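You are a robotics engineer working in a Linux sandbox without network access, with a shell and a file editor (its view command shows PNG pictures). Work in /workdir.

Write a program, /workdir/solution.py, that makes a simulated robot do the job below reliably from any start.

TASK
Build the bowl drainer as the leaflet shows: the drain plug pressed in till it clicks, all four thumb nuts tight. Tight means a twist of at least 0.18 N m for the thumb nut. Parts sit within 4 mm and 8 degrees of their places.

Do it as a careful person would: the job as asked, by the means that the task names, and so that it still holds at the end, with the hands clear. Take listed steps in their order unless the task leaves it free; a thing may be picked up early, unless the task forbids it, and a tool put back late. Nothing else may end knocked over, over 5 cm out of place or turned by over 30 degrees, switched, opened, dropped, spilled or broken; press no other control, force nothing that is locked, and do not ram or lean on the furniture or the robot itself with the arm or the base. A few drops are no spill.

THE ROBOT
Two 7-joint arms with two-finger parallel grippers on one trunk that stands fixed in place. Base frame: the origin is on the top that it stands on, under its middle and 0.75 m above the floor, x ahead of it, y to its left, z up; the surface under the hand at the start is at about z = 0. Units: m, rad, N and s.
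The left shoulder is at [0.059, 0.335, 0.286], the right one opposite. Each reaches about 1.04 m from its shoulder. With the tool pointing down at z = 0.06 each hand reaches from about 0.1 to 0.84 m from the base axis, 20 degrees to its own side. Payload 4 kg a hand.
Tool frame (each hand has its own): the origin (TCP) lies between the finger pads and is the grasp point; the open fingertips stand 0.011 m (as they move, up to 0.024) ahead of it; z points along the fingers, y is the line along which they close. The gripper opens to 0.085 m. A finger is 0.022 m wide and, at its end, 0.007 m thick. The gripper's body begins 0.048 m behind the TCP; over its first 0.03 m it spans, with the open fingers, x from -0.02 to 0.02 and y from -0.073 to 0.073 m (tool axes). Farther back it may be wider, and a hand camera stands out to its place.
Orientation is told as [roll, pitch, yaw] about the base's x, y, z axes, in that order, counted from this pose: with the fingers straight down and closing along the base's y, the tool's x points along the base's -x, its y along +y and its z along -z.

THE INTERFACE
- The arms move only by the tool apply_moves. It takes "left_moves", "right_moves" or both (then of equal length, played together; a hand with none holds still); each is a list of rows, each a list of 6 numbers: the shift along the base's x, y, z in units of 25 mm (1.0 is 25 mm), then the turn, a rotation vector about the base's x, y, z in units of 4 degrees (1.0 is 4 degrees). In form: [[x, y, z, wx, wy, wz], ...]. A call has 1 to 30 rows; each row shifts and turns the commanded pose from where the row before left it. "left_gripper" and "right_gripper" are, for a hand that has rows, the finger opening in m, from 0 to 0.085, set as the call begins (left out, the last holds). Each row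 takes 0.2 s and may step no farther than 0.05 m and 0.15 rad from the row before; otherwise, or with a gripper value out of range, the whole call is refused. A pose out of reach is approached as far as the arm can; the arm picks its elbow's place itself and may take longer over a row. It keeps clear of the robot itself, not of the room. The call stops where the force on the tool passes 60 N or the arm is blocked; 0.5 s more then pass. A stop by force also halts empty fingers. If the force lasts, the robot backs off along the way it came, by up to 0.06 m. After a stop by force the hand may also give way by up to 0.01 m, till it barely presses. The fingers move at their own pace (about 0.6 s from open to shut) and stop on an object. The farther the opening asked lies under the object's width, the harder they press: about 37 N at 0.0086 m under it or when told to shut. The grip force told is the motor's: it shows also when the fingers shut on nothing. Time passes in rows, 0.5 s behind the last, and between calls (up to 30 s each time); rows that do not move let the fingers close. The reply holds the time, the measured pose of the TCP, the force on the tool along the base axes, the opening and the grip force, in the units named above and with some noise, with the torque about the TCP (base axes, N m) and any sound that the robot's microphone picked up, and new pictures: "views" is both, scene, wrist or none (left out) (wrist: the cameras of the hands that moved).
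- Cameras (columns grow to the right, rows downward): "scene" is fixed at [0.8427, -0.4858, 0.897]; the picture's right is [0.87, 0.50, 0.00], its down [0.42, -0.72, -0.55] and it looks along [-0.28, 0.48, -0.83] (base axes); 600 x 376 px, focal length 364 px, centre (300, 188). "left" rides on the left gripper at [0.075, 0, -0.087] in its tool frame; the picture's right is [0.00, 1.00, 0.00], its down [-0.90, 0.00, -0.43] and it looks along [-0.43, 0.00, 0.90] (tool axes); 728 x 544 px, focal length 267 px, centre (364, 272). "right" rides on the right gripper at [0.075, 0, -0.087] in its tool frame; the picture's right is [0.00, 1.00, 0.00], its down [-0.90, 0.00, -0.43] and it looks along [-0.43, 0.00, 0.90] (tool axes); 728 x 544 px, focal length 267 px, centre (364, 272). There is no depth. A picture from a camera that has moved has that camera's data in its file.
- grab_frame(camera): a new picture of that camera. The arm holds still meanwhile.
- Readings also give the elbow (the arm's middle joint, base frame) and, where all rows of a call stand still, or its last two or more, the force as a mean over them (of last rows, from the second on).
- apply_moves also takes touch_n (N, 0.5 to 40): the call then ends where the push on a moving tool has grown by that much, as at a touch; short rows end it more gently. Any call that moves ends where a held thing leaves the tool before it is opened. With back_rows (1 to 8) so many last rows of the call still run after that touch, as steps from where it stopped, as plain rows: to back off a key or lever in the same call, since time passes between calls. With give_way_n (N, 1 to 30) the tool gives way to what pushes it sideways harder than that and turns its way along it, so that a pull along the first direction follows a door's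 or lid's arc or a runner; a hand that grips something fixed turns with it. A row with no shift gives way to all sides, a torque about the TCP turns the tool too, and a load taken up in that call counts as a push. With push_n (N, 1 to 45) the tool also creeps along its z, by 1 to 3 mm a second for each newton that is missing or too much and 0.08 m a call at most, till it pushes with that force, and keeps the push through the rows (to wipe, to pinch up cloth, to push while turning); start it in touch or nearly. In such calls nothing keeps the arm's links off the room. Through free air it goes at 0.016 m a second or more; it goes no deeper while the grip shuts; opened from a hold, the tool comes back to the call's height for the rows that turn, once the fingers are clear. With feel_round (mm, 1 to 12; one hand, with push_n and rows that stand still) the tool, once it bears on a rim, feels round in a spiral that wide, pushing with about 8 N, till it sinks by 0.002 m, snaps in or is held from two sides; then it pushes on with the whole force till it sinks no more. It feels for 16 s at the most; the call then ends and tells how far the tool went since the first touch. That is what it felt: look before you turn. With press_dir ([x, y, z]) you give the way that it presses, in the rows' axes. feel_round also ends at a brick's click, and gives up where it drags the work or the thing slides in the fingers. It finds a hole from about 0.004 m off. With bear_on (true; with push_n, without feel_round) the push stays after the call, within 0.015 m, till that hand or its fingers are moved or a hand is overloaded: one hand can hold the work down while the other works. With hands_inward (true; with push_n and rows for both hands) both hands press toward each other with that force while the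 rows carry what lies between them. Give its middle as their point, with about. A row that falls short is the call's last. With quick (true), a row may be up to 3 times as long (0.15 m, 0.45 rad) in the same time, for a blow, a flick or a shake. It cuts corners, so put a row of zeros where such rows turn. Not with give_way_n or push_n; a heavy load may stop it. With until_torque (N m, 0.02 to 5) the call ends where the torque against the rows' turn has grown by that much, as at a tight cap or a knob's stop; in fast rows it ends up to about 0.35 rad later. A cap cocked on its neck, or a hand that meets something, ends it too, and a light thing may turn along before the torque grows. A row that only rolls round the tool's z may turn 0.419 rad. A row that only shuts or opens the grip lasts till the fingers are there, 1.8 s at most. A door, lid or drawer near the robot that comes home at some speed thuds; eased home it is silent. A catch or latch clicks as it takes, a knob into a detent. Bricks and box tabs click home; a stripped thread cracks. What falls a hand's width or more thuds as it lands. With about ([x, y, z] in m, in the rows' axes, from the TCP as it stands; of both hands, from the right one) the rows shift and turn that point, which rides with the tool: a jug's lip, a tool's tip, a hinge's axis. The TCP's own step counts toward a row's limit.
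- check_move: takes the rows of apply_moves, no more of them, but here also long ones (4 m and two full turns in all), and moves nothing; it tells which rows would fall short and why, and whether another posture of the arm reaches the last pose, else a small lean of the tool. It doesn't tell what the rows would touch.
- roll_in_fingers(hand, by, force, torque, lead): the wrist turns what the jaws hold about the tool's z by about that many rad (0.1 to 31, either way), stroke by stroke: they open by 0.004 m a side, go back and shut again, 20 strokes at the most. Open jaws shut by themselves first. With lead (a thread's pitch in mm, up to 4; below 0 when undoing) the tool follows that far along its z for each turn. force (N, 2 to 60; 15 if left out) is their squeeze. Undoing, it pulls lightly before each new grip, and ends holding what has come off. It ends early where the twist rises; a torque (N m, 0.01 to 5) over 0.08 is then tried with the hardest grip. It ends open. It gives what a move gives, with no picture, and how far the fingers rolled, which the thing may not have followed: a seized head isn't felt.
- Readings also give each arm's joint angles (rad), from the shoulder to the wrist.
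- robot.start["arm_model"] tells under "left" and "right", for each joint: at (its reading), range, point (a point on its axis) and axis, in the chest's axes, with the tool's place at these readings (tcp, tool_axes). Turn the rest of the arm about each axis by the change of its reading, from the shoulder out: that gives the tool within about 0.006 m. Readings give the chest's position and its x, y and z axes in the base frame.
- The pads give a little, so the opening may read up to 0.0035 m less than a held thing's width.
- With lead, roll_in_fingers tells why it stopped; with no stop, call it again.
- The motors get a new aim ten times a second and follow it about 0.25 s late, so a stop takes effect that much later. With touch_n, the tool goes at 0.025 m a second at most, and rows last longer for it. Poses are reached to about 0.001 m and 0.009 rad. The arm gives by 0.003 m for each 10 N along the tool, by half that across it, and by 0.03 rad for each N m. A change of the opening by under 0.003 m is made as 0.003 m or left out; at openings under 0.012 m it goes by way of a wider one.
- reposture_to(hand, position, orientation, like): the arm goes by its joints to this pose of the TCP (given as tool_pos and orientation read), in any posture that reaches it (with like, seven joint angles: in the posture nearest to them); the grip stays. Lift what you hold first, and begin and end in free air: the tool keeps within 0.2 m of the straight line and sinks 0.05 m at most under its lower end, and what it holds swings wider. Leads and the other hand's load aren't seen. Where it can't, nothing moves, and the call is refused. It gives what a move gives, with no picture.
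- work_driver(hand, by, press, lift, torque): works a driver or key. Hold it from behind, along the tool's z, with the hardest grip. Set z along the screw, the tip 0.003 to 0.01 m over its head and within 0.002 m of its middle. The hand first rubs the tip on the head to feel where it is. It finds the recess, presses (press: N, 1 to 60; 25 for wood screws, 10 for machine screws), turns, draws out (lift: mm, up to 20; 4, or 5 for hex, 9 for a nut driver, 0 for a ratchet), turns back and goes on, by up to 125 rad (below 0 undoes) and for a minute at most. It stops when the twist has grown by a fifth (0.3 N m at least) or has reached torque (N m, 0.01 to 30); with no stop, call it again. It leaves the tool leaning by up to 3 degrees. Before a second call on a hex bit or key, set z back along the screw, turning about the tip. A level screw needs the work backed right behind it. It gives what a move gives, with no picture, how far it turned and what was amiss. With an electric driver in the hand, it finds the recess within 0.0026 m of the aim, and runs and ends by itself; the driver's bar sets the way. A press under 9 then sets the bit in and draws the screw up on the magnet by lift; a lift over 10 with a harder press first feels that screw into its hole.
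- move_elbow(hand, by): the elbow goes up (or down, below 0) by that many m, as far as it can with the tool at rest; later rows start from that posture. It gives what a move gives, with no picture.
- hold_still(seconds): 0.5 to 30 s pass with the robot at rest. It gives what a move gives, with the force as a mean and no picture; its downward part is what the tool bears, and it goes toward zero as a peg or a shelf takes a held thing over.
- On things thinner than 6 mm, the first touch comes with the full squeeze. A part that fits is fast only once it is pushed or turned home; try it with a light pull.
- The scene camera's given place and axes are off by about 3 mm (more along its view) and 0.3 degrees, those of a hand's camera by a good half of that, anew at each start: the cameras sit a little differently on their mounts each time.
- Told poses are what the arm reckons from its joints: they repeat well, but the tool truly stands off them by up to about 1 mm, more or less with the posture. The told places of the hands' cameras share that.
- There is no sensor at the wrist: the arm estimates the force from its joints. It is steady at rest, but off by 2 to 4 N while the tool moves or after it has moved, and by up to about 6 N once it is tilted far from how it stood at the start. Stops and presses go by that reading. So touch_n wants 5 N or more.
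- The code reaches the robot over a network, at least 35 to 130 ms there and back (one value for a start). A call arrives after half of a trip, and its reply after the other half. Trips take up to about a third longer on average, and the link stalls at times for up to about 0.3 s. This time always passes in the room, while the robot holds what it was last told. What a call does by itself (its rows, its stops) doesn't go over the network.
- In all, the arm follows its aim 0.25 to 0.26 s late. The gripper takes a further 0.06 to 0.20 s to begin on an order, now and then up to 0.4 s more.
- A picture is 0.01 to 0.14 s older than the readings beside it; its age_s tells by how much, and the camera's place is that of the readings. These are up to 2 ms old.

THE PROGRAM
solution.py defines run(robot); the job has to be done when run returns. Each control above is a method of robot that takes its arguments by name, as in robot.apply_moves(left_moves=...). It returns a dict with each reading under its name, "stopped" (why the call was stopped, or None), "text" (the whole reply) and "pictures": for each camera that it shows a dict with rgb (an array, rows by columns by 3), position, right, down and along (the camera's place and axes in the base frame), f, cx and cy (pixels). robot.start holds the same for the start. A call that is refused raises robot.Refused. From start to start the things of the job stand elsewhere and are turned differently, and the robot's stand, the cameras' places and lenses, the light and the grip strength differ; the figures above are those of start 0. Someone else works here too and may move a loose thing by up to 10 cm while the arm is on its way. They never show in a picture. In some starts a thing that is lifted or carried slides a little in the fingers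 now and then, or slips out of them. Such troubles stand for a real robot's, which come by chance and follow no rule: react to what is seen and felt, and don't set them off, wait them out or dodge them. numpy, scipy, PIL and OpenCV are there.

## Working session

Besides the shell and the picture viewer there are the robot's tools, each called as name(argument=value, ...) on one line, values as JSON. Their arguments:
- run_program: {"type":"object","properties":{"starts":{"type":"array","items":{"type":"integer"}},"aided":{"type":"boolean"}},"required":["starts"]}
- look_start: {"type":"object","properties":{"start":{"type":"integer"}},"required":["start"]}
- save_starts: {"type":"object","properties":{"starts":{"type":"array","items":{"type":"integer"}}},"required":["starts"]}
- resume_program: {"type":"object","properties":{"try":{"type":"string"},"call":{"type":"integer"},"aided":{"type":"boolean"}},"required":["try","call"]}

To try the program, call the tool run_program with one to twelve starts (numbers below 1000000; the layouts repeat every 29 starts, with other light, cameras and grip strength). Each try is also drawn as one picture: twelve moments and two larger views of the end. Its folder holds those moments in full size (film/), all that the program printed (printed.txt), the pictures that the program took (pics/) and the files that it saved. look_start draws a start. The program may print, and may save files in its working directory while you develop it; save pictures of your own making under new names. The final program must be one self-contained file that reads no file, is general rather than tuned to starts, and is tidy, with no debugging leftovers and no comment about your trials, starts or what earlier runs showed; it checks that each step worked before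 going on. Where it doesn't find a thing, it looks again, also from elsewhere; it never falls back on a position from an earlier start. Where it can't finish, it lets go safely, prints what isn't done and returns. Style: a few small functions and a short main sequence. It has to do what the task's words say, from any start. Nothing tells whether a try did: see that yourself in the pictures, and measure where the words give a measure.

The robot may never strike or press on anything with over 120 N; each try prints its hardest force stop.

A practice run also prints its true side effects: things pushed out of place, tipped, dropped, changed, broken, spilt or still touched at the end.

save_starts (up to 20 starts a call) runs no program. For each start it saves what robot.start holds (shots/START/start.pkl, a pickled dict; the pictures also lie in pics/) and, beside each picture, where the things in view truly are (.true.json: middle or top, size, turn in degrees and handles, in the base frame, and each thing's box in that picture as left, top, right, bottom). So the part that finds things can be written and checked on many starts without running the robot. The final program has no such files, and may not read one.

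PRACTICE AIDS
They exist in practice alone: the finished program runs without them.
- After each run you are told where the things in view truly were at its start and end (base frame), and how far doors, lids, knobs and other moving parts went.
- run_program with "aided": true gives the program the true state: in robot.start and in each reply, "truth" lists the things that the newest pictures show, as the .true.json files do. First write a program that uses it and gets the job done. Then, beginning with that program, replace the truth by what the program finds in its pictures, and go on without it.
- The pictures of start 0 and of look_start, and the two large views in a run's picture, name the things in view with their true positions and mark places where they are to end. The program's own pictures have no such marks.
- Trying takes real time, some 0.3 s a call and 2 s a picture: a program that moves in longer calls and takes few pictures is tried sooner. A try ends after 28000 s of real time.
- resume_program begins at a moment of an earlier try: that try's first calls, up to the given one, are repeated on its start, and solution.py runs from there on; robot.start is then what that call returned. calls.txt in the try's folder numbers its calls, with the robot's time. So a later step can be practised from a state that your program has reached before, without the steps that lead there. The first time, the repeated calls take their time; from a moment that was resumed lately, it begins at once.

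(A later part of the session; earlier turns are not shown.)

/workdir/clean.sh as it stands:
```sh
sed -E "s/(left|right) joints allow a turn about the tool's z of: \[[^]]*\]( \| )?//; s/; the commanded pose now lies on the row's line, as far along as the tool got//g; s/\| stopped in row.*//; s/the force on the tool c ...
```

```bash
cd /workdir; sh clean.sh runs/008_start14/printed.txt | cut -c1-260 | grep -v "^   f[io]" | head -330
```

```text
#1 t3.1 [1.9+3.3s] move_ {hand: left, by: 0.0221}   @ p[541, 55, 290] q[0.35, 0.64, -0.34, 1.05, 0.2, 1.48, 2.49] sw-14 lee568
#2 t9.8 [0.1+5.6s] {left: 30}   @ p[459, 403, 333] q[0.21, 0.24, 0.52, 1.52, -0.12, 1.41, -0.45] sw9 lee619
#3 t13.7 [0.0+5.0s] {left: 17}   @ p[410, 614, 358] q[-0.03, 0.45, 1.07, 1.32, -0.39, 1.59, -2.1] sw30 lee626
#4 t15.5 [0.0+1.5s] move_ {hand: left, by: 0.0323}   @ p[410, 614, 358] q[-0.27, 0.36, 0.63, 1.31, -0.21, 1.54, -2.27] sw15 lee626
#5 t16.4 [0.0+1.3s] {left: 2}   @ p[411, 615, 359] q[-0.27, 0.36, 0.63, 1.3, -0.21, 1.55, -2.27] sw15 lee627
#6 t18.4 [0.0+2.1s] move_ {hand: right, by: 0.0397}   @ p[502, -409, 300] q[0.18, 0.36, 0.53, 1.47, -0.19, 1.35, -2.79] sw-12 lee190
#7 t22.6 [0.1+4.8s] {right: 18, g: 0.085}   @ p[721, -333, 189] q[0.18, 0.85, 0.13, 0.97, 0.2, 1.21, -1.2] sw-4 lee148
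#8 t23.8 [0.0+11.8s] {right: 3 V}   @ p[722, -332, 173] q[0.16, 0.86, 0.09, 1.0, 0.22, 1.17, -1.23] sw-3 lee146
#9 t26.6 [0.1+3.2s] {right: 10, g: 0.085}   @ p[792, -295, 174] q[-0.04, 0.94, -0.25, 0.87, 0.25, 1.06, -0.17] sw13 lee142
#10 t27.9 [0.0+2.8s] {right: 3 V}   @ p[792, -294, 173] q[-0.03, 0.94, -0.24, 0.87, 0.26, 1.05, -0.18] sw13 lee142
#11 t30.1 [0.1+2.6s] {right: 8, g: 0.085}   @ p[636, -141, 173] q[0.27, 0.64, -0.17, 1.46, 0.3, 0.79, -0.58] sw7 lee167
#12 t31.3 [0.0+12.0s] {right: 3 V}   @ p[636, -137, 173] q[0.27, 0.64, -0.17, 1.45, 0.3, 0.8, -0.58] sw7 lee167
#13 t33.1 [0.0+2.2s] {right: 6, g: 0.085}   @ p[578, -253, 191] q[-0.03, 0.62, -0.28, 1.4, 0.17, 1.14, -0.28] sw11 lee172
#14 t34.3 [0.0+11.2s] {right: 3 V}   @ p[579, -253, 191] q[-0.01, 0.63, -0.28, 1.38, 0.18, 1.16, -0.29] sw11 lee171
#15 t36.6 [0.1+2.0s] {right: 8, g: 0.085}   @ p[422, -97, 192] q[0.35, 0.43, -0.32, 1.74, 0.16, 1.0, -0.73] sw9 lee184
#16 t37.7 [0.0+9.7s] {right: 3 V}   @ p[423, -98, 191] q[0.33, 0.44, -0.32, 1.73, 0.15, 1.0, -0.7] sw9 lee184
#17 t39.6 [0.1+2.0s] {right: 6, g: 0.085}   @ p[536, 16, 190] q[0.5, 0.78, -0.27, 1.09, 0.19, 1.3, -0.75] sw12 lee155
#18 t40.8 [0.0+2.8s] {right: 3 V}   @ p[535, 16, 192] q[0.5, 0.77, -0.27, 1.12, 0.2, 1.28, -0.75] sw12 lee156
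#19 t43.1 [0.1+2.0s] {right: 8, g: 0.085}   @ p[380, 172, 191] q[0.88, 0.79, -0.28, 1.08, 0.21, 1.3, -1.13] sw13 lee166
#20 t44.3 [0.0+14.8s] {right: 3 V}   @ p[380, 171, 191] q[0.87, 0.79, -0.28, 1.08, 0.21, 1.3, -1.13] sw13 lee166
#21 t46.5 [0.1+2.3s] {right: 6, g: 0.085}   @ p[266, 59, 192] q[0.85, 0.45, -0.32, 1.7, 0.16, 1.02, -1.22] sw9 lee187
#22 t47.7 [0.0+9.8s] {right: 3 V}   @ p[267, 58, 191] q[0.86, 0.46, -0.32, 1.7, 0.16, 1.02, -1.23] sw9 lee187
   leaflet [-79.  219.5] -9.0
   mat [ 582.6 -126.1    0. ] 134.9
===== wire hoop real 219 call 22
   plan wire hoop 2.16 right 
#23 t79.9 [102.8+33.7s] {right: 8, g: 0.085}   @ p[327, -21, 120] q[0.51, 0.54, -0.5, 1.89, 0.36, 0.8, -0.41] sw16 lee182
#24 t81.1 [0.0+2.3s] move_ {hand: right, by: 0.0197}   @ p[327, -20, 120] q[0.62, 0.51, -0.33, 1.9, 0.24, 0.78, -0.3] sw10 lee182
#25 t82.2 [0.0+12.7s] {right: 3 V}   @ p[327, -20, 117] q[0.63, 0.52, -0.33, 1.9, 0.24, 0.77, -0.31] sw10 lee182
   relocate wire hoop q0.76 d[0.1 0.9 0. ] r[0.4 0.2 0. ] err [0.5 0.4 0. ] tilt 0/0
#26 t83.6 [0.1+1.8s] {right: 1, g: 0.022}   @ p[327, -20, 117] q[0.61, 0.51, -0.34, 1.91, 0.24, 0.75, -0.3] sw10 lee182
#27 t87.8 [0.0+6.9s] {right: 18, touch_n: 9}   @ p[328, -20, 35] q[0.68, 0.68, -0.25, 1.96, 0.31, 0.54, -0.36] sw10 lee171
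#28 t89.0 [0.0+4.0s] {right: 1, g: 0.0049}   @ p[328, -20, 35] q[0.68, 0.68, -0.25, 1.96, 0.31, 0.54, -0.36] sw10 lee171
#29 t92.3 [0.4+7.1s] {right: 13}   @ p[528, -156, 122] q[0.16, 0.66, -0.31, 1.58, 0.24, 0.93, 0.24] sw12 lee167
#30 t93.9 [0.0+14.6s] {right: 5 V}   @ p[527, -156, 66] q[0.19, 0.75, -0.27, 1.63, 0.27, 0.8, 0.2] sw12 lee157
   load q0.71 d[-0.6 -0.2  0.1] r[-0.  -0.1  0.3] err [ 0.4  0.  -0.1] tilt 0/0
   tray drip tray q0.72 d[-0.   0.3  0.2] r[-0. -0.  0.] err [ 0.8 -0.2  0.4] tilt 0/0
#31 t95.1 [0.2+2.4s] {right: 2}   @ p[529, -156, 56] q[0.18, 0.77, -0.27, 1.64, 0.28, 0.77, 0.21] sw12 lee156
#32 t96.9 [0.0+4.8s] {right: 6, touch_n: 7}   @ p[528, -156, 42] q[0.19, 0.79, -0.26, 1.65, 0.28, 0.74, 0.2] sw12 lee153
   lowered d[-0.2 -0.2 -0.4] r[0.  0.1 0.3] F [-1.2 -0.6  4.9] M [-310.  -10. -110.] gap 13.9 j7 0.20
#33 t98.5 [0.0+5.4s] {right: 5, push_n: 15}   @ p[528, -156, 41] q[0.19, 0.8, -0.26, 1.64, 0.28, 0.74, 0.2] sw12 lee152
   pressed d[ 0.  -0.1 -0.5] r[-0.2  0.1  0.2] F [-4.2 -1.7 14.3] M [-390.  150. -110.] gap 13.9 j7 0.20
#34 t100.0 [0.0+5.4s] {right: 2, g: 0.0249 V}   @ p[528, -156, 41] q[0.19, 0.8, -0.26, 1.64, 0.28, 0.74, 0.2] sw12 lee152
#35 t101.5 [0.1+3.9s] {right: 4 V}   @ p[528, -156, 62] q[0.19, 0.76, -0.27, 1.63, 0.27, 0.79, 0.21] sw12 lee157
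   tray drip tray q0.71 d[ 0.1  0.  -0.1] r[ 0. -0.  0.] err [ 0.9 -0.2  0.4] tilt 0/0
   inspect wire hoop q0.72 d[-0.1 -0.3 -1. ] r[-0.3  0.2  0.3] err [ 0.8 -0.3 -0.7] tilt 0/0
===== wire hoop real 327 call 35
   plan wire hoop 0.73 right 
#36 t105.0 [0.8+4.6s] {right: 12, g: 0.085}   @ p[291, 16, 121] q[0.75, 0.52, -0.32, 1.88, 0.23, 0.78, -0.36] sw10 lee184
#37 t106.5 [0.0+3.7s] {right: 5 V}   @ p[292, 15, 57] q[0.79, 0.64, -0.27, 1.94, 0.29, 0.6, -0.39] sw10 lee177
   relocate wire hoop q0.72 d[0.3 0.6 0.4] r[0.2 0.1 0.1] err [0.9 0.1 0.2] tilt 0/0
#38 t107.9 [0.1+2.2s] {right: 1, g: 0.03}   @ p[292, 16, 57] q[0.78, 0.64, -0.28, 1.93, 0.29, 0.61, -0.39] sw10 lee177
#39 t109.7 [0.0+2.3s] {right: 6, touch_n: 9}   @ p[292, 16, 35] q[0.8, 0.69, -0.26, 1.94, 0.3, 0.55, -0.4] sw10 lee174
#40 t110.9 [0.0+2.1s] {right: 1, g: 0.0049}   @ p[292, 17, 35] q[0.81, 0.69, -0.25, 1.94, 0.31, 0.55, -0.41] sw10 lee174
#41 t114.6 [0.1+8.0s] {right: 15}   @ p[565, -192, 127] q[0.1, 0.7, -0.28, 1.48, 0.21, 0.99, 0.35] sw11 lee164
#42 t116.1 [0.0+5.6s] {right: 5 V}   @ p[565, -192, 71] q[0.1, 0.78, -0.27, 1.54, 0.25, 0.85, 0.32] sw12 lee155
   load q0.70 d[-0.1 -0.2  0.2] r[ 0.2 -0.1  0.3] err [0.7 0.3 0.2] tilt 0/0
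   tray drip tray q0.70 d[ 0.2 -0.2 -0.2] r[ 0. -0. -0.] err [ 1.1 -0.5  0.1] tilt 0/0
#43 t117.3 [0.2+2.3s] {right: 2}   @ p[565, -193, 56] q[0.11, 0.8, -0.26, 1.56, 0.27, 0.81, 0.3] sw12 lee152
#44 t119.1 [0.0+5.4s] {right: 6, touch_n: 7}   @ p[565, -193, 42] q[0.12, 0.83, -0.25, 1.56, 0.28, 0.78, 0.3] sw12 lee150
   lowered d[-0.1 -0.1 -0.1] r[-0.1 -0.1  0.2] F [-2.3  1.9  4.8] M [-650.  -10. -310.] gap 13.9 j7 0.30
#45 t120.7 [0.0+5.7s] {right: 5, push_n: 15}   @ p[565, -193, 42] q[0.12, 0.83, -0.25, 1.56, 0.28, 0.78, 0.3] sw11 lee149
   pressed d[ 0.1  0.  -0.2] r[-0.2 -0.   0.2] F [-5.3  0.9 14.4] M [-690.  130. -320.] gap 13.9 j7 0.30
#46 t122.2 [0.0+7.2s] {right: 2, g: 0.0249 V}   @ p[565, -193, 42] q[0.12, 0.83, -0.25, 1.56, 0.27, 0.78, 0.3] sw11 lee149
#47 t124.5 [0.0+5.8s] {right: 8 V}   @ p[565, -192, 121] q[0.1, 0.71, -0.29, 1.49, 0.23, 0.97, 0.34] sw12 lee163
   tray drip tray q0.75 d[-0.   0.1  0. ] r[-0. -0.  0.] err [ 1.1 -0.4  0.2] tilt 0/0
   inspect wire hoop q0.76 d[-0.2 -0.6 -1.2] r[-0.1  0.   0.3] err [ 0.5 -0.7 -0.9] tilt 0/0
===== wire hoop real 383 call 47
   plan wire hoop 0.89 right 
#48 t127.3 [0.6+3.4s] {right: 9, g: 0.085}   @ p[362, -56, 124] q[0.53, 0.49, -0.29, 1.9, 0.19, 0.78, -0.21] sw9 lee182
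#49 t128.8 [0.0+4.8s] {right: 5 V}   @ p[363, -55, 66] q[0.56, 0.61, -0.24, 1.95, 0.24, 0.61, -0.24] sw9 lee174
   relocate wire hoop q0.74 d[0.2 0.1 0.2] r[ 0.2 -0.1  0. ] err [ 1.  -0.1  0.1] tilt 0/0
#50 t130.2 [0.1+1.7s] {right: 1, g: 0.03}   @ p[363, -55, 66] q[0.57, 0.61, -0.24, 1.95, 0.24, 0.61, -0.25] sw9 lee174
#51 t132.4 [0.0+2.7s] {right: 8, touch_n: 9}   @ p[363, -55, 34] q[0.59, 0.67, -0.21, 1.97, 0.27, 0.52, -0.27] sw8 lee168
#52 t133.4 [0.0+2.1s] {right: 1, g: 0.0049}   @ p[363, -55, 34] q[0.59, 0.67, -0.21, 1.97, 0.27, 0.52, -0.27] sw8 lee168
#53 t137.0 [0.2+7.8s] {right: 14}   @ p[602, -230, 127] q[0.03, 0.75, -0.27, 1.38, 0.21, 1.03, 0.44] sw12 lee160
#54 t138.6 [0.0+5.7s] {right: 5 V}   @ p[601, -229, 71] q[0.05, 0.83, -0.25, 1.43, 0.24, 0.92, 0.42] sw11 lee151
   load q0.71 d[ 0.2 -0.2  0.3] r[ 0.  -0.   0.3] err [ 0.9  0.2 -0.1] tilt 0/0
   tray drip tray q0.71 d[ 0.2 -0.2  0.2] r[ 0.  0. -0.] err [ 1.3 -0.5  0.4] tilt 0/0
#55 t140.0 [0.2+2.8s] {right: 3}   @ p[602, -230, 54] q[0.04, 0.86, -0.25, 1.44, 0.24, 0.87, 0.43] sw12 lee148
#56 t142.0 [0.0+5.9s] {right: 7, touch_n: 7}   @ p[602, -230, 41] q[0.05, 0.88, -0.24, 1.44, 0.25, 0.85, 0.42] sw11 lee145
   lowered d[-0.2 -0.2 -0.3] r[-0.  -0.   0.1] F [-2.2  0.4  4.1] M [ -90.   60. -200.] gap 13.9 j7 0.42
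#57 t143.6 [0.0+5.4s] {right: 5, push_n: 15}   @ p[602, -230, 41] q[0.05, 0.88, -0.24, 1.44, 0.25, 0.85, 0.42] sw11 lee145
   pressed d[ 0.3 -0.  -0.4] r[ 0.  -0.   0.1] F [-6.3 -0.5 15.5] M [-100.  150. -200.] gap 13.9 j7 0.42
#58 t145.2 [0.0+6.7s] {right: 2, g: 0.0249 V}   @ p[602, -230, 41] q[0.05, 0.88, -0.24, 1.44, 0.25, 0.85, 0.42] sw11 lee145
#59 t147.4 [0.0+6.3s] {right: 8 V}   @ p[602, -230, 120] q[0.04, 0.76, -0.26, 1.38, 0.22, 1.02, 0.45] sw11 lee158
   tray drip tray q0.77 d[ 0.3  0.1 -0.4] r[-0. -0.  0.] err [ 1.6 -0.5  0. ] tilt 0/0
   inspect wire hoop q0.71 d[-0.1 -0.3 -0.8] r[-0.4  0.3  0. ] err [ 1.1 -0.1 -0.6] tilt 0/0
Fitted: 3 x wire hoop.
===== drain plug real 439 call 59
#60 t151.6 [0.4+5.5s] {right: 15, g: 0.085}   @ p[186, 56, 125] q[0.98, 0.5, -0.37, 1.9, 0.24, 0.79, -0.43] sw11 lee189
#61 t152.8 [0.0+3.4s] {right: 3 V}   @ p[186, 56, 116] q[1.0, 0.52, -0.36, 1.92, 0.26, 0.76, -0.46] sw11 lee188
#62 t158.7 [4.9+7.4s] {right: 6, g: 0.085}   @ p[279, 148, 116] q[0.94, 0.73, -0.34, 1.48, 0.27, 0.98, -0.3] sw14 lee177
#63 t159.9 [0.0+4.0s] {right: 3 V}   @ p[278, 147, 116] q[0.94, 0.72, -0.34, 1.5, 0.27, 0.96, -0.3] sw14 lee177
   plan drain plug 0.01 right 
#64 t168.5 [7.8+9.5s] {right: 5, g: 0.085}   @ p[389, 188, 109] q[0.86, 0.92, -0.32, 1.1, 0.27, 1.17, -0.13] sw16 lee157
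#65 t170.1 [0.0+15.4s] {right: 5 V}   @ p[388, 187, 54] q[0.86, 0.99, -0.3, 1.15, 0.28, 1.04, -0.14] sw16 lee152
   relocate drain plug q0.48 d[-0.9 -0.8  0. ] r[ 0.1 -0.  -3. ] err [ 0.1 -0.4 -0.6] tilt 0/0
#66 t175.4 [4.4+6.7s] {right: 1, g: 0.042}   @ p[388, 187, 54] q[0.87, 0.98, -0.28, 1.15, 0.28, 1.04, -0.19] sw15 lee152
#67 t176.8 [0.0+1.9s] {right: 4, touch_n: 9}   @ p[388, 186, 40] q[0.87, 1.0, -0.28, 1.16, 0.28, 1.02, -0.19] sw15 lee150
#68 t178.3 [0.0+4.2s] {right: 1, g: 0.0196}   @ p[388, 186, 40] q[0.87, 1.0, -0.28, 1.16, 0.28, 1.02, -0.19] sw15 lee150
#69 t181.6 [0.1+8.4s] {right: 13}   @ p[485, -51, 129] q[0.4, 0.67, -0.3, 1.54, 0.22, 0.96, 0.03] sw12 lee167
#70 t183.2 [0.0+6.0s] {right: 5 V}   @ p[485, -49, 76] q[0.42, 0.75, -0.27, 1.59, 0.25, 0.84, 0.0] sw11 lee158
   load q0.59 d[ 0.  -0.1  0.1] r[0.  0.3 0. ] err [ 0.6  0.4 -0.1] tilt 0/0
   tray drip tray q0.78 d[-0.2  0.3  0.5] r[ 0.  0. -0.] err [ 1.4 -0.1  0.5] tilt 0/0
#71 t184.4 [0.5+2.5s] {right: 2}   @ p[485, -50, 64] q[0.42, 0.77, -0.26, 1.59, 0.25, 0.82, -0.01] sw11 lee156
#72 t186.2 [0.0+5.5s] {right: 6, touch_n: 7}   @ p[485, -49, 51] q[0.43, 0.79, -0.26, 1.6, 0.26, 0.79, -0.01] sw11 lee154
   lowered d[-0.3  0.1  0.6] r[-0.   0.1  0.2] F [-1.8 -1.5  6.2] M [ -70.    0. -190.] gap 28.1 j7 -0.01
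#73 t187.7 [0.0+6.2s] {right: 5, push_n: 35}  heard: snap @ p[487, -48, 50] q[0.43, 0.79, -0.25, 1.6, 0.26, 0.78, -0.01] sw11 lee154
   pressed d[ 1.7  1.8 -0.7] r[ 0.2 -0.5  0.2] F [-9.  -5.4 34.5] M [-270.  -60. -210.] gap 28.1 j7 -0.01
#74 t189.8 [0.0+8.1s] {right: 2, g: 0.0379 V}   @ p[486, -48, 50] q[0.43, 0.79, -0.25, 1.6, 0.26, 0.78, -0.01] sw11 lee154
#75 t191.4 [0.0+5.5s] {right: 5 V}   @ p[485, -49, 65] q[0.43, 0.77, -0.26, 1.59, 0.26, 0.82, -0.01] sw11 lee157
   tray drip tray q0.70 d[ 0.8  1.5 -0.1] r[ 0.   0.  -0.4] err [1.1 0.3 0.4] tilt 0/0
   inspect drain plug q0.85 d[ 0.2  0.2 -0.7] r[ 1.7 -1.4  0.1] err [ 0.9 -0.5 -1. ] tilt 2/0
Fitted: 1 x drain plug.
===== spoon holder real 557 call 75
   plan spoon holder 0.02 right 
#76 t194.0 [0.4+5.0s] {right: 8, g: 0.085}   @ p[423, 39, 130] q[0.61, 0.69, -0.31, 1.5, 0.23, 0.99, -0.09] sw12 lee169
#77 t195.1 [0.0+3.3s] {right: 3 V}   @ p[422, 41, 131] q[0.61, 0.69, -0.31, 1.5, 0.23, 0.98, -0.09] sw12 lee169
   relocate spoon holder q0.86 d[ 0.1  0.  -0.2] r[-0.  -0.2 -0.1] err [1.  0.4 0.2] tilt 0/0
#78 t196.6 [0.3+2.1s] {right: 1, g: 0.07}   @ p[423, 40, 131] q[0.6, 0.69, -0.31, 1.5, 0.23, 0.99, -0.08] sw13 lee169
#79 t199.8 [0.0+4.6s] {right: 13, touch_n: 9}   @ p[424, 40, 76] q[0.62, 0.77, -0.28, 1.56, 0.26, 0.85, -0.12] sw12 lee162
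#80 t201.4 [0.0+7.2s] {right: 1, g: 0.0426}   @ p[423, 40, 76] q[0.62, 0.76, -0.28, 1.57, 0.26, 0.84, -0.12] sw12 lee162
#81 t203.9 [0.1+7.1s] {right: 9}   @ p[429, -103, 153] q[0.34, 0.49, -0.29, 1.79, 0.18, 0.88, 0.06] sw9 lee181
#82 t205.3 [0.0+5.3s] {right: 4 V}   @ p[430, -103, 123] q[0.36, 0.54, -0.28, 1.82, 0.2, 0.8, 0.04] sw9 lee177
   load q0.59 d[ 0.6 -0.  -0.4] r[-0.   0.3 -0.1] err [ 0.9 -0.2  0.6] tilt 1/0
   tray drip tray q0.78 d[0.3 0.1 0.3] r[ 0.  0. -0.] err [1.5 0.4 0.7] tilt 0/0
#83 t207.4 [0.2+5.7s] {right: 7 V, touch_n: 9}   @ p[430, -104, 100] q[0.36, 0.58, -0.27, 1.84, 0.21, 0.74, 0.03] sw9 lee174
   load q0.62 d[ 0.9  0.2 -0.4] r[-0.3  0.6 -0.2] err [ 1.2 -0.3  0.1] tilt 1/0
   tray drip tray q0.78 d[-0.2 -0.1  0.3] r[-0. -0.  0.] err [1.3 0.4 0.9] tilt 0/0
#84 t208.4 [0.3+2.2s] {right: 1}   @ p[430, -104, 99] q[0.36, 0.59, -0.27, 1.83, 0.2, 0.76, 0.04] sw9 lee173
#85 t210.1 [0.0+5.5s] {right: 8, touch_n: 7} stopped in row 6 (right hand): TOUCH  @ p[430, -104, 93] q[0.37, 0.59, -0.26, 1.85, 0.22, 0.73, 0.02] sw9 lee173
   lowered d[ 0.3 -0.2 11.5] r[-0.  -0.2 -0.2] F [-0.9  1.6  0.3] M [-240.   30. -170.] gap 52.1 j7 0.02
#86 t227.9 [0.0+76.1s] {right: 3, push_n: 15, feel_round: 4}  the right tool went since the first touch: [0.0, 0.0001, 0.0] @ p[430, -103, 82] q[0.38, 0.61, -0.25, 1.86, 0.22, 0.69, 0.02] sw9 lee171
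   felt d[-0.   0.5 -0.1] r[ 0.1 -0.5 -0. ] F [-0.9 -0.6  8.4] M [-260.   80. -190.] gap 52.1 j7 0.02
#87 t229.5 [0.0+6.8s] {right: 5, push_n: 15}   @ p[430, -103, 82] q[0.38, 0.61, -0.25, 1.86, 0.22, 0.69, 0.02] sw9 lee171
   pressed d[ 0.2  0.6 -0.2] r[ 0.1 -0.5 -0.1] F [-2.  -1.3 14.6] M [-300.  150. -260.] gap 52.1 j7 0.02
#88 t231.5 [0.0+7.2s] {right: 2, g: 0.0631 V}   @ p[430, -103, 82] q[0.38, 0.61, -0.25, 1.86, 0.22, 0.69, 0.02] sw9 lee171
#89 t233.3 [0.0+5.1s] {right: 6 V}   @ p[428, -103, 122] q[0.36, 0.54, -0.27, 1.83, 0.19, 0.8, 0.04] sw9 lee178
   tray drip tray q0.75 d[ 0.5  0.5 -0.1] r[0.  0.  0.1] err [ 0.8 -0.1  0.8] tilt 0/0
   inspect spoon holder q0.60 d[0.8 0.1 0.7] r[-0.1 -0.9 -0.1] err [1.8 0.1 1.1] tilt 1/0
Fitted: 1 x spoon holder.
===== cross divider real 702 call 89
   plan cross divider 0.11 right 
#90 t236.4 [0.5+4.7s] {right: 9, g: 0.085}   @ p[370, 103, 123] q[0.67, 0.76, -0.48, 1.45, 0.38, 1.03, 0.43] sw20 lee170
#91 t237.6 [0.0+2.3s] move_ {hand: right, by: 0.0231}   @ p[370, 102, 123] q[0.76, 0.73, -0.31, 1.45, 0.24, 1.0, 0.54] sw13 lee170
#92 t238.8 [0.0+13.9s] {right: 3 V}   @ p[369, 103, 110] q[0.77, 0.75, -0.31, 1.47, 0.25, 0.97, 0.52] sw13 lee169
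   relocate cross divider q0.91 d[ 0.4 -0.8 -0.8] r[-0.1 -0.4  0.1] err [ 0.9 -0.8 -0.5] tilt 0/0
< truncated lines 150-185 >
...2, 1.31, -0.45, 1.56, -0.62] sw12 lee133
   pressed d[ 0.2  1.2 -1.5] r[0.6 0.4 0.6] F [-1.9 -2.4 14.5] M [  50.  360. -390.] gap 13.2 j7 -0.62
#115 t289.3 [0.0+9.6s] {right: 2, g: 0.0237 V}   @ p[464, -177, 112] q[-0.16, 1.04, -0.22, 1.31, -0.45, 1.56, -0.62] sw12 lee133
#116 t290.8 [0.0+5.5s] {right: 4 V}   @ p[463, -177, 117] q[-0.16, 1.02, -0.22, 1.32, -0.45, 1.55, -0.62] sw12 lee135
   tray drip tray q0.68 d[-0.4 -0.  -0.6] r[0. 0. 0.] err [ 0.9 -0.9 -0.1] tilt 0/0
   inspect rack leg q0.46 d[ 1.6 -1.3  0. ] r[-1.9 -1.9  0.7] err [ 0.2  0.  -0.1] tilt 3/0
===== rack leg real 922 call 116
   plan rack leg 1.13 right 
#117 t295.4 [1.0+8.7s] {right: 16, g: 0.085}   @ p[707, -148, 162] q[0.7, 0.89, 0.38, 1.15, 0.34, 0.97, -1.44] sw-16 lee140
#118 t297.2 [0.0+5.7s] {right: 6 V}   @ p[707, -149, 66] q[0.73, 1.03, 0.41, 1.22, 0.34, 0.8, -1.55] sw-19 lee121
   relocate rack leg q0.88 d[0.1 0.4 0.5] r[ 0.1 -0.4  0. ] err [ 0.7 -0.4 -0.3] tilt 90/90
#119 t298.6 [0.1+2.4s] {right: 1, g: 0.03}   @ p[707, -148, 66] q[0.72, 1.03, 0.41, 1.22, 0.34, 0.8, -1.55] sw-19 lee121
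#120 t300.8 [0.0+4.5s] {right: 8, touch_n: 9}   @ p[707, -149, 35] q[0.73, 1.08, 0.41, 1.24, 0.34, 0.74, -1.57] sw-20 lee115
#121 t301.9 [0.0+3.6s] {right: 1, g: 0.004}   @ p[707, -148, 35] q[0.74, 1.08, 0.42, 1.24, 0.34, 0.73, -1.58] sw-20 lee115
#122 t303.2 [0.0+6.6s] move_ {hand: right, by: 0.0213}   @ p[707, -148, 35] q[0.66, 1.06, 0.27, 1.24, 0.52, 0.77, -1.7] sw-12 lee115
#123 t308.8 [0.4+18.1s] {right: 24}   @ p[670, -236, 157] q[-0.81, 1.03, -1.04, 1.86, -0.08, 0.03, -1.94] sw48 lee172
#124 t313.7 [0.0+10.7s] move_ {hand: right, by: 0.1075}   @ p[670, -236, 157] q[-0.36, 0.74, -0.24, 1.88, -1.66, 0.61, -0.64] sw10 lee172
#125 t314.9 [0.0+14.9s] {right: 3 V}   @ p[670, -237, 155] q[-0.36, 0.74, -0.24, 1.88, -1.67, 0.61, -0.64] sw10 lee172
   load q0.78 d[0.1 0.1 0.4] r[-0.1 -0.1  0. ] err [0.9 0.1 0.2] tilt 0/0
   tray drip tray q0.84 d[ 0.2 -0.1 -0.1] r[-0.1 -0.  -0.1] err [ 1.1 -1.  -0.2] tilt 0/0
#126 t316.1 [0.2+2.7s] {right: 2}   @ p[670, -237, 142] q[-0.36, 0.76, -0.24, 1.88, -1.7, 0.61, -0.6] sw10 lee170
#127 t318.9 [0.1+8.6s] {right: 11, touch_n: 7}   @ p[670, -237, 114] q[-0.35, 0.83, -0.23, 1.89, -1.8, 0.63, -0.46] sw10 lee165
   lowered d[0.  0.3 0.1] r[ 0.1 -0.3 -0.1] F [-1.4 -0.4  2.9] M [-30.  60. -80.] gap 12.7 j7 -0.46
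#128 t320.4 [0.0+7.3s] {right: 5, push_n: 15}   @ p[670, -237, 113] q[-0.35, 0.83, -0.23, 1.9, -1.82, 0.64, -0.43] sw11 lee165
   pressed d[ 0.2  0.2 -0.3] r[ 0.4 -0.8 -0. ] F [-4.4 -0.9 14.8] M [   0.   60. -150.] gap 13.2 j7 -0.43
#129 t322.2 [0.0+7.7s] {right: 2, g: 0.0237 V}   @ p[670, -237, 113] q[-0.35, 0.83, -0.23, 1.9, -1.82, 0.64, -0.43] sw11 lee165
#130 t323.6 [0.0+4.7s] {right: 4 V}   @ p[669, -237, 115] q[-0.35, 0.83, -0.23, 1.89, -1.79, 0.63, -0.47] sw10 lee166
   tray drip tray q0.80 d[ 0.   0.2 -0.1] r[-0.  -0.   0.1] err [ 1.1 -0.8 -0.3] tilt 0/0
   inspect rack leg q0.56 d[ 0.6 -0.3  0.9] r[-1.   0.9 -0.7] err [3.  1.3 0.8] tilt 1/0
===== rack leg real 1029 call 130
   plan rack leg 1.33 right 
#131 t329.6 [0.7+12.5s] {right: 23, g: 0.085}   @ p[836, -309, 229] q[0.39, 1.02, 0.59, 0.7, -0.01, 1.11, -0.94] sw-28 lee127
#132 t332.0 [0.0+19.6s] {right: 9 V}   @ p[836, -309, 62] q[0.43, 1.2, 0.59, 0.9, -0.02, 0.79, -1.06] sw-30 lee101
   relocate rack leg q0.86 d[ 0.2  0.2 -0.3] r[-0.2  0.1 -0.1] err [ 1.  -0.2 -0.3] tilt 90/90
#133 t332.9 [0.1+1.4s] {right: 1, g: 0.03}   @ p[836, -310, 62] q[0.43, 1.2, 0.59, 0.9, -0.02, 0.79, -1.06] sw-30 lee101
#134 t334.9 [0.0+4.0s] {right: 7, touch_n: 9}   @ p[836, -310, 36] q[0.43, 1.23, 0.58, 0.9, -0.02, 0.74, -1.07] sw-30 lee95
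#135 t336.1 [0.0+3.9s] {right: 1, g: 0.004}   @ p[836, -310, 36] q[0.43, 1.23, 0.58, 0.9, -0.02, 0.74, -1.07] sw-30 lee95
#136 t337.9 [0.0+9.0s] move_ {hand: right, by: 0.0315}   @ p[837, -310, 36] q[0.31, 1.2, 0.26, 0.89, 0.4, 0.78, -1.28] sw-12 lee95
#137 t344.8 [0.2+18.6s] {right: 30}   @ p[563, -87, 211] q[0.85, 0.75, -0.09, 1.49, 1.02, 1.3, 0.52] sw4 lee165
#138 t345.9 [0.0+2.9s] {right: 3}   @ p[522, -54, 211] q[0.92, 0.78, -0.15, 1.48, 1.04, 1.42, 0.83] sw7 lee167
#139 t347.5 [0.0+14.8s] {right: 5 V}   @ p[522, -56, 153] q[0.93, 0.87, -0.14, 1.52, 1.06, 1.35, 0.73] sw7 lee160
   load q0.72 d[0.1 0.1 0.3] r[-0.1 -0.2  0.1] err [ 0.8 -0.8  0.4] tilt 0/0
   tray drip tray q0.68 d[-0.6  0.7  0.5] r[ 0.  -0.1 -0.1] err [ 0.5 -0.1  0.2] tilt 0/0
#140 t348.7 [0.2+2.4s] {right: 2}   @ p[521, -55, 142] q[0.93, 0.89, -0.13, 1.52, 1.07, 1.34, 0.71] sw7 lee159
#141 t351.5 [0.0+10.3s] {right: 11, touch_n: 7}   @ p[522, -55, 112] q[0.94, 0.95, -0.12, 1.52, 1.08, 1.31, 0.66] sw7 lee154
   lowered d[ 0.3  0.3 -0.1] r[-0.3 -0.2  0. ] F [-2.3  0.   6.1] M [-90. 210. 180.] gap 12.7 j7 0.66
#142 t353.1 [0.0+7.3s] {right: 5, push_n: 15}   @ p[522, -54, 112] q[0.94, 0.96, -0.12, 1.51, 1.08, 1.32, 0.66] sw7 lee154
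   pressed d[ 0.5  0.8 -0.2] r[-0.5 -0.3 -0.1] F [-5.4 -0.5 15.2] M [-210.  340.  130.] gap 12.7 j7 0.67
#143 t354.7 [0.0+8.6s] {right: 2, g: 0.0242 V}   @ p[522, -54, 112] q[0.95, 0.96, -0.12, 1.51, 1.08, 1.32, 0.67] sw7 lee154
#144 t356.1 [0.0+4.9s] {right: 4 V}   @ p[522, -55, 118] q[0.94, 0.94, -0.13, 1.51, 1.08, 1.32, 0.68] sw7 lee155
   tray drip tray q0.58 d[-0.2  0.7  0.1] r[ 0.1 -0.1  0. ] err [0.3 0.5 0.3] tilt 0/0
   inspect rack leg q0.63 d[ 3.2 -2.9  0.3] r[-0.9 -1.1  0.4] err [ 2.  -1.4  0.5] tilt 2/0
===== rack leg real 1151 call 144
   plan rack leg 5.15 right 
#145 t363.0 [0.6+15.0s] {right: 29, g: 0.085}   @ p[858, -261, 212] q[0.41, 1.08, 0.28, 0.67, 0.5, 1.08, -1.28] sw-13 lee111
#146 t365.4 [0.0+6.2s] {right: 9 V}   @ p[858, -261, 48] q[0.44, 1.28, 0.32, 0.78, 0.57, 0.84, -1.51] sw-16 lee79
   relocate rack leg q0.80 d[ 0.6 -1.  -1.8] r[ 0.2  0.2 -0.1] err [ 0.9 -0.9 -0.9] tilt 90/90
#147 t366.3 [0.1+1.5s] {right: 1, g: 0.03}   @ p[859, -262, 48] q[0.43, 1.27, 0.31, 0.78, 0.56, 0.84, -1.5] sw-15 lee80
#148 t367.9 [0.0+3.3s] {right: 5, touch_n: 9}   @ p[858, -262, 31] q[0.43, 1.3, 0.31, 0.78, 0.56, 0.82, -1.51] sw-16 lee76
#149 t369.0 [0.0+4.3s] {right: 1, g: 0.004}   @ p[858, -262, 32] q[0.43, 1.3, 0.31, 0.78, 0.56, 0.83, -1.51] sw-16 lee75
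#150 t375.8 [0.2+17.3s] {right: 30}   @ p[604, -294, 188] q[0.4, 0.57, -0.07, 1.85, 1.18, 0.86, 0.73] sw3 lee173
#151 t376.7 [0.0+4.0s] {right: 2}   @ p[580, -296, 187] q[0.4, 0.53, -0.1, 1.92, 1.22, 0.87, 0.94] sw4 lee176
#152 t377.9 [0.0+15.4s] {right: 3 V}   @ p[580, -296, 174] q[0.41, 0.56, -0.1, 1.94, 1.25, 0.85, 0.9] sw4 lee174
   load q0.73 d[ 0.1  0.1 -0.3] r[0.1 0.1 0.1] err [ 1.3 -1.3 -0.5] tilt 0/0
   tray drip tray q0.78 d[ 0.5 -0.8 -0.2] r[-0.   0.  -0.1] err [ 0.8 -0.2  0. ] tilt 0/0
#153 t379.1 [0.2+3.6s] {right: 2}   @ p[581, -297, 162] q[0.41, 0.59, -0.09, 1.94, 1.26, 0.84, 0.87] sw4 lee172
#154 t381.9 [0.0+11.3s] {right: 11, touch_n: 7}   @ p[580, -297, 131] q[0.44, 0.65, -0.06, 1.98, 1.38, 0.8, 0.71] sw3 lee166
   lowered d[-0.5 -0.2 -0.8] r[-0.1 -0.7  0.3] F [-0.4  0.3  4.2] M [-120.  290.  -90.] gap 12.7 j7 0.71
#155 t383.4 [0.0+6.1s] {right: 5, push_n: 15}   @ p[581, -297, 131] q[0.44, 0.65, -0.06, 1.98, 1.37, 0.8, 0.71] sw3 lee165
   pressed d[ 0.2  0.3 -1.1] r[-0.1 -0.7  0.2] F [-2.6  0.8 14. ] M [ -90.  300. -110.] gap 12.7 j7 0.71
#156 t385.7 [0.0+9.4s] {right: 2, g: 0.0242 V}   @ p[581, -296, 131] q[0.44, 0.65, -0.06, 1.98, 1.38, 0.81, 0.71] sw3 lee165
#157 t387.1 [0.0+3.8s] {right: 4 V}   @ p[580, -297, 137] q[0.43, 0.64, -0.06, 1.97, 1.35, 0.81, 0.75] sw3 lee167
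   tray drip tray q0.72 d[-0.4  0.2 -0.2] r[-0.1 -0.1  0.1] err [ 0.4 -0.  -0.1] tilt 0/0
   inspect rack leg q0.55 d[-1.5  1.6 -1. ] r[ 1.   1.4 -0.5] err [ 0.6 -0.2 -0.8] tilt 2/0
Fitted: 4 x rack leg.
===== wire shelf real 1253 call 157
   plan wire shelf 2.64 right 
#158 t391.8 [1.0+8.1s] {right: 17, g: 0.085}   @ p[771, -439, 180] q[-0.28, 1.14, -0.34, 0.38, 0.15, 1.54, 1.05] sw21 lee130
#159 t393.8 [0.0+18.3s] {right: 7 V}   @ p[781, -442, 59] q[-0.3, 1.25, -0.32, 0.54, 0.16, 1.29, 1.07] sw20 lee112
   relocate wire shelf q0.78 d[-1.   0.4  0.3] r[ 0.3 -0.  -0. ] err [ 0.4 -0.8  1.2] tilt 0/0
#160 t395.3 [0.3+2.3s] {right: 1, g: 0.062}   @ p[781, -441, 59] q[-0.29, 1.25, -0.32, 0.52, 0.15, 1.31, 1.07] sw20 lee109
#161 t397.2 [0.0+4.1s] {right: 7, touch_n: 9}   @ p[780, -442, 32] q[-0.3, 1.27, -0.32, 0.58, 0.15, 1.22, 1.07] sw20 lee107
#162 t398.9 [0.0+7.0s] {right: 1, g: 0.038}   @ p[781, -442, 33] q[-0.3, 1.26, -0.32, 0.59, 0.15, 1.22, 1.07] sw20 lee107
#163 t403.6 [0.3+11.3s] {right: 19}   @ p[562, -194, 210] q[-0.04, 0.51, -0.37, 1.57, 0.11, 0.94, 0.45] sw12 lee181
#164 t404.8 [0.0+14.9s] {right: 3 V}   @ p[563, -192, 208] q[-0.03, 0.52, -0.37, 1.56, 0.11, 0.94, 0.44] sw12 lee180
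   load q0.65 d[ 0.2 -0.  -0.8] r[ 0.3 -0.  -0.2] err [0.7 0.2 1.9] tilt 0/0
   tray drip tray q0.58 d[ 0.6 -0.3  0.5] r[ 0.  0. -0.] err [ 1.  -0.3  0.4] tilt 0/0
#165 t405.9 [0.2+2.4s] {right: 2}   @ p[565, -194, 197] q[-0.02, 0.52, -0.36, 1.58, 0.12, 0.9, 0.43] sw12 lee180
#166 t409.5 [0.0+11.7s] {right: 15, touch_n: 7}   @ p[564, -193, 158] q[-0.02, 0.57, -0.35, 1.64, 0.14, 0.79, 0.43] sw12 lee176
   lowered d[-0.   0.2  0.6] r[ 0.2 -0.   0.3] F [-1.9  1.7  2.7] M [ -60. -290. -150.] gap 46.3 j7 0.43
#167 t411.1 [0.0+8.0s] {right: 5, push_n: 15}   @ p[564, -193, 158] q[-0.02, 0.57, -0.34, 1.64, 0.14, 0.79, 0.43] sw12 lee176
   pressed d[0.6 0.7 0.5] r[-0.  -0.   0.3] F [-3.6  0.5 13.3] M [ -40.   60. -140.] gap 46.3 j7 0.43
#168 t412.8 [0.0+6.6s] {right: 2, g: 0.0573 V}   @ p[564, -193, 158] q[-0.02, 0.57, -0.34, 1.64, 0.14, 0.79, 0.43] sw12 lee176
#169 t414.4 [0.1+6.0s] {right: 5 V}   @ p[563, -193, 182] q[-0.02, 0.54, -0.35, 1.61, 0.13, 0.86, 0.44] sw12 lee178
   tray drip tray q0.64 d[ 0.2 -0.1  0.3] r[-0.  -0.  -0.1] err [ 1.2 -0.5  0.7] tilt 0/0
   inspect wire shelf q0.67 d[0.7 0.8 0.2] r[ 0.5 -0.4  0.2] err [ 1.  -0.5  1.9] tilt 1/0
Fitted: 1 x wire shelf.
===== side rail real 1356 call 169
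   plan side rail 0.61 right 
#170 t418.9 [2.0+7.8s] {right: 13, g: 0.085}   @ p[507, 163, 212] q[0.87, 0.99, 0.16, 0.57, -0.13, 1.59, -1.37] sw-6 lee137
#171 t421.3 [0.0+14.6s] {right: 9 V}   @ p[508, 161, 48] q[0.88, 1.1, 0.15, 0.87, -0.14, 1.18, -1.34] sw-6 lee125
   relocate side rail q0.90 d[-0.5  0.3 -0.5] r[0.2 0.1 0. ] err [ 1.1  0.6 -0.5] tilt 0/0
#172 t423.1 [0.5+3.1s] {right: 1, g: 0.03}   @ p[507, 161, 48] q[0.88, 1.09, 0.15, 0.88, -0.14, 1.18, -1.34] sw-6 lee126
#173 t424.6 [0.0+2.1s] {right: 5, touch_n: 9}   @ p[506, 162, 33] q[0.88, 1.11, 0.14, 0.89, -0.15, 1.15, -1.34] sw-6 lee124
#174 t425.8 [0.0+4.5s] {right: 1, g: 0.0055}   @ p[508, 161, 33] q[0.88, 1.11, 0.14, 0.89, -0.14, 1.15, -1.34] sw-6 lee123
#175 t430.5 [0.1+13.2s] {right: 20}   @ p[492, -115, 212] q[0.36, 0.49, -0.15, 1.53, 0.09, 1.12, 0.25] sw5 lee179
#176 t431.6 [0.0+4.9s] {right: 3 V}   @ p[494, -116, 212] q[0.36, 0.5, -0.15, 1.51, 0.08, 1.13, 0.25] sw5 lee178
   load q0.71 d[ 0.2 -0.1 -0.2] r[-0.   0.1 -0. ] err [ 0.4 -0.5 -0.2] tilt 0/0
   tray drip tray q0.69 d[-0.2  1.1  0.3] r[-0.1  0.1  0. ] err [1.  0.6 1. ] tilt 0/0
#177 t432.8 [0.2+3.5s] {right: 2}   @ p[492, -115, 200] q[0.36, 0.51, -0.15, 1.54, 0.09, 1.1, 0.25] sw5 lee178
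#178 t435.5 [0.0+9.3s] {right: 11, touch_n: 7}   @ p[493, -115, 171] q[0.36, 0.55, -0.15, 1.58, 0.09, 1.02, 0.24] sw5 lee175
   lowered d[ 0.4 -0.2 -1. ] r[0.2 0.1 0.2] F [-0.8 -0.3  1.9] M [ 170. -220. -120.] gap 14.4 j7 0.24
#179 t437.1 [0.0+8.9s] {right: 5, push_n: 15}   @ p[494, -114, 171] q[0.36, 0.55, -0.15, 1.58, 0.09, 1.02, 0.24] sw5 lee175
   pressed d[ 1.2  0.7 -1. ] r[ 0.1 -0.   0.1] F [-2.  -0.9 14.2] M [-150.   10. -150.] gap 14.4 j7 0.24
#180 t438.7 [0.0+7.8s] {right: 2, g: 0.0254 V}   @ p[494, -114, 171] q[0.36, 0.55, -0.15, 1.58, 0.09, 1.02, 0.24] sw5 lee175
#181 t440.1 [0.0+4.3s] {right: 4 V}   @ p[493, -115, 181] q[0.36, 0.54, -0.15, 1.57, 0.09, 1.04, 0.25] sw5 lee176
   tray drip tray q0.73 d[ 0.2 -0.4 -0.3] r[0.1 0.1 0. ] err [1.2 0.2 0.7] tilt 0/0
   inspect side rail q0.75 d[0.7 1.  0.2] r[ 0.4 -0.5  0.3] err [1.5 0.1 0.5] tilt 1/0
===== side rail real 1443 call 181
   plan side rail 6.75 right relay
#182 t462.5 [20.9+36.6s] {right: 14, g: 0.085}   @ p[621, -73, 211] q[0.52, 1.03, 0.23, 0.51, -0.11, 1.8, -1.13] sw-10 lee117
#183 t463.9 [0.0+16.3s] {right: 4 V}   @ p[623, -73, 176] q[0.52, 1.04, 0.23, 0.6, -0.11, 1.7, -1.12] sw-10 lee116
   relocate side rail q0.84 d[-0.5  0.3 -0.5] r[ 0. -0. -0.] err [ 0.3 -0.3 -0.8] tilt 0/0
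#184 t465.8 [0.6+2.9s] {right: 1, g: 0.025}   @ p[622, -73, 177] q[0.52, 1.03, 0.23, 0.63, -0.11, 1.68, -1.12] sw-10 lee118
#185 t472.2 [0.0+10.0s] {right: 29, touch_n: 9}   @ p[621, -74, 34] q[0.54, 1.15, 0.22, 0.83, -0.12, 1.36, -1.13] sw-10 lee99
#186 t473.3 [0.0+3.5s] {right: 1, g: 0.0075}   @ p[621, -74, 36] q[0.54, 1.15, 0.22, 0.83, -0.12, 1.37, -1.13] sw-10 lee99
#187 t477.6 [0.2+12.4s] {right: 17}   @ p[430, 153, 130] q[0.99, 0.9, -0.05, 1.05, 0.24, 1.25, -0.32] sw3 lee158
#188 t479.4 [0.0+18.2s] {right: 6 V}   @ p[432, 153, 54] q[0.99, 0.99, -0.04, 1.12, 0.26, 1.09, -0.35] sw3 lee150
   load q0.77 d[-0.  -0.2  0.1] r[-0.6  0.3 -0.1] err [ 0.9  0.4 -0.7] tilt 1/6
#189 t481.7 [0.1+7.9s] {right: 8, touch_n: 6}   @ p[432, 153, 36] q[0.99, 1.01, -0.04, 1.13, 0.25, 1.06, -0.36] sw3 lee148
#190 t482.7 [0.0+3.8s] {right: 1, g: 0.0259}   @ p[431, 153, 34] q[0.98, 1.01, -0.04, 1.13, 0.25, 1.06, -0.35] sw3 lee147
#191 t483.8 [0.0+1.8s] {right: 3}   @ p[430, 154, 61] q[0.98, 0.98, -0.05, 1.12, 0.24, 1.11, -0.35] sw4 lee151
===== side rail real 1578 call 191
   plan side rail 0.11 right 
#192 t486.5 [0.6+4.3s] {right: 4, g: 0.085}   @ p[414, 129, 56] q[0.84, 0.9, -0.15, 1.32, 0.16, 0.94, -0.24] sw8 lee153
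#193 t487.7 [0.0+3.7s] {right: 3 V}   @ p[413, 129, 48] q[0.84, 0.91, -0.15, 1.32, 0.16, 0.92, -0.25] sw8 lee152
   relocate side rail q0.89 d[-0.6  0.6  0.8] r[0.  0.2 0.3] err [ 0.9  0.5 -0.2] tilt 0/0
#194 t489.1 [0.2+2.2s] {right: 1, g: 0.03}   @ p[413, 130, 48] q[0.83, 0.9, -0.16, 1.33, 0.15, 0.91, -0.23] sw8 lee152
#195 t490.5 [0.0+1.9s] {right: 4, touch_n: 9}   @ p[412, 129, 33] q[0.83, 0.93, -0.16, 1.33, 0.16, 0.89, -0.23] sw8 lee150
#196 t491.7 [0.0+3.6s] {right: 1, g: 0.0055}   @ p[413, 129, 33] q[0.84, 0.93, -0.15, 1.33, 0.16, 0.89, -0.24] sw8 lee150
#197 t496.8 [0.2+12.7s] {right: 22}   @ p[641, -265, 211] q[0.04, 0.74, -0.15, 1.09, 0.1, 1.33, 0.6] sw7 lee161
#198 t498.0 [0.0+5.1s] {right: 3 V}   @ p[640, -266, 213] q[0.04, 0.74, -0.15, 1.09, 0.11, 1.33, 0.6] sw7 lee162
   load q0.63 d[-0.6 -0.1 -0.2] r[-0.   0.1 -0.1] err [ 0.8 -0.7  0.2] tilt 0/0
   tray drip tray q0.72 d[ 0.4 -0.8 -0.3] r[-0.1 -0.1  0.1] err [ 1.6 -0.6  0.3] tilt 0/0
#199 t499.2 [0.5+3.7s] {right: 2}   @ p[641, -265, 200] q[0.04, 0.74, -0.15, 1.13, 0.11, 1.27, 0.6] sw7 lee161
#200 t502.0 [0.0+8.1s] {right: 11, touch_n: 7}   @ p[642, -266, 172] q[0.04, 0.77, -0.15, 1.16, 0.11, 1.22, 0.6] sw7 lee158
   lowered d[ 0.7  0.1 -0.4] r[0.1 0.  0.1] F [ 0.  -0.5  3.9] M [ 290.   40. -160.] gap 14.4 j7 0.60
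```

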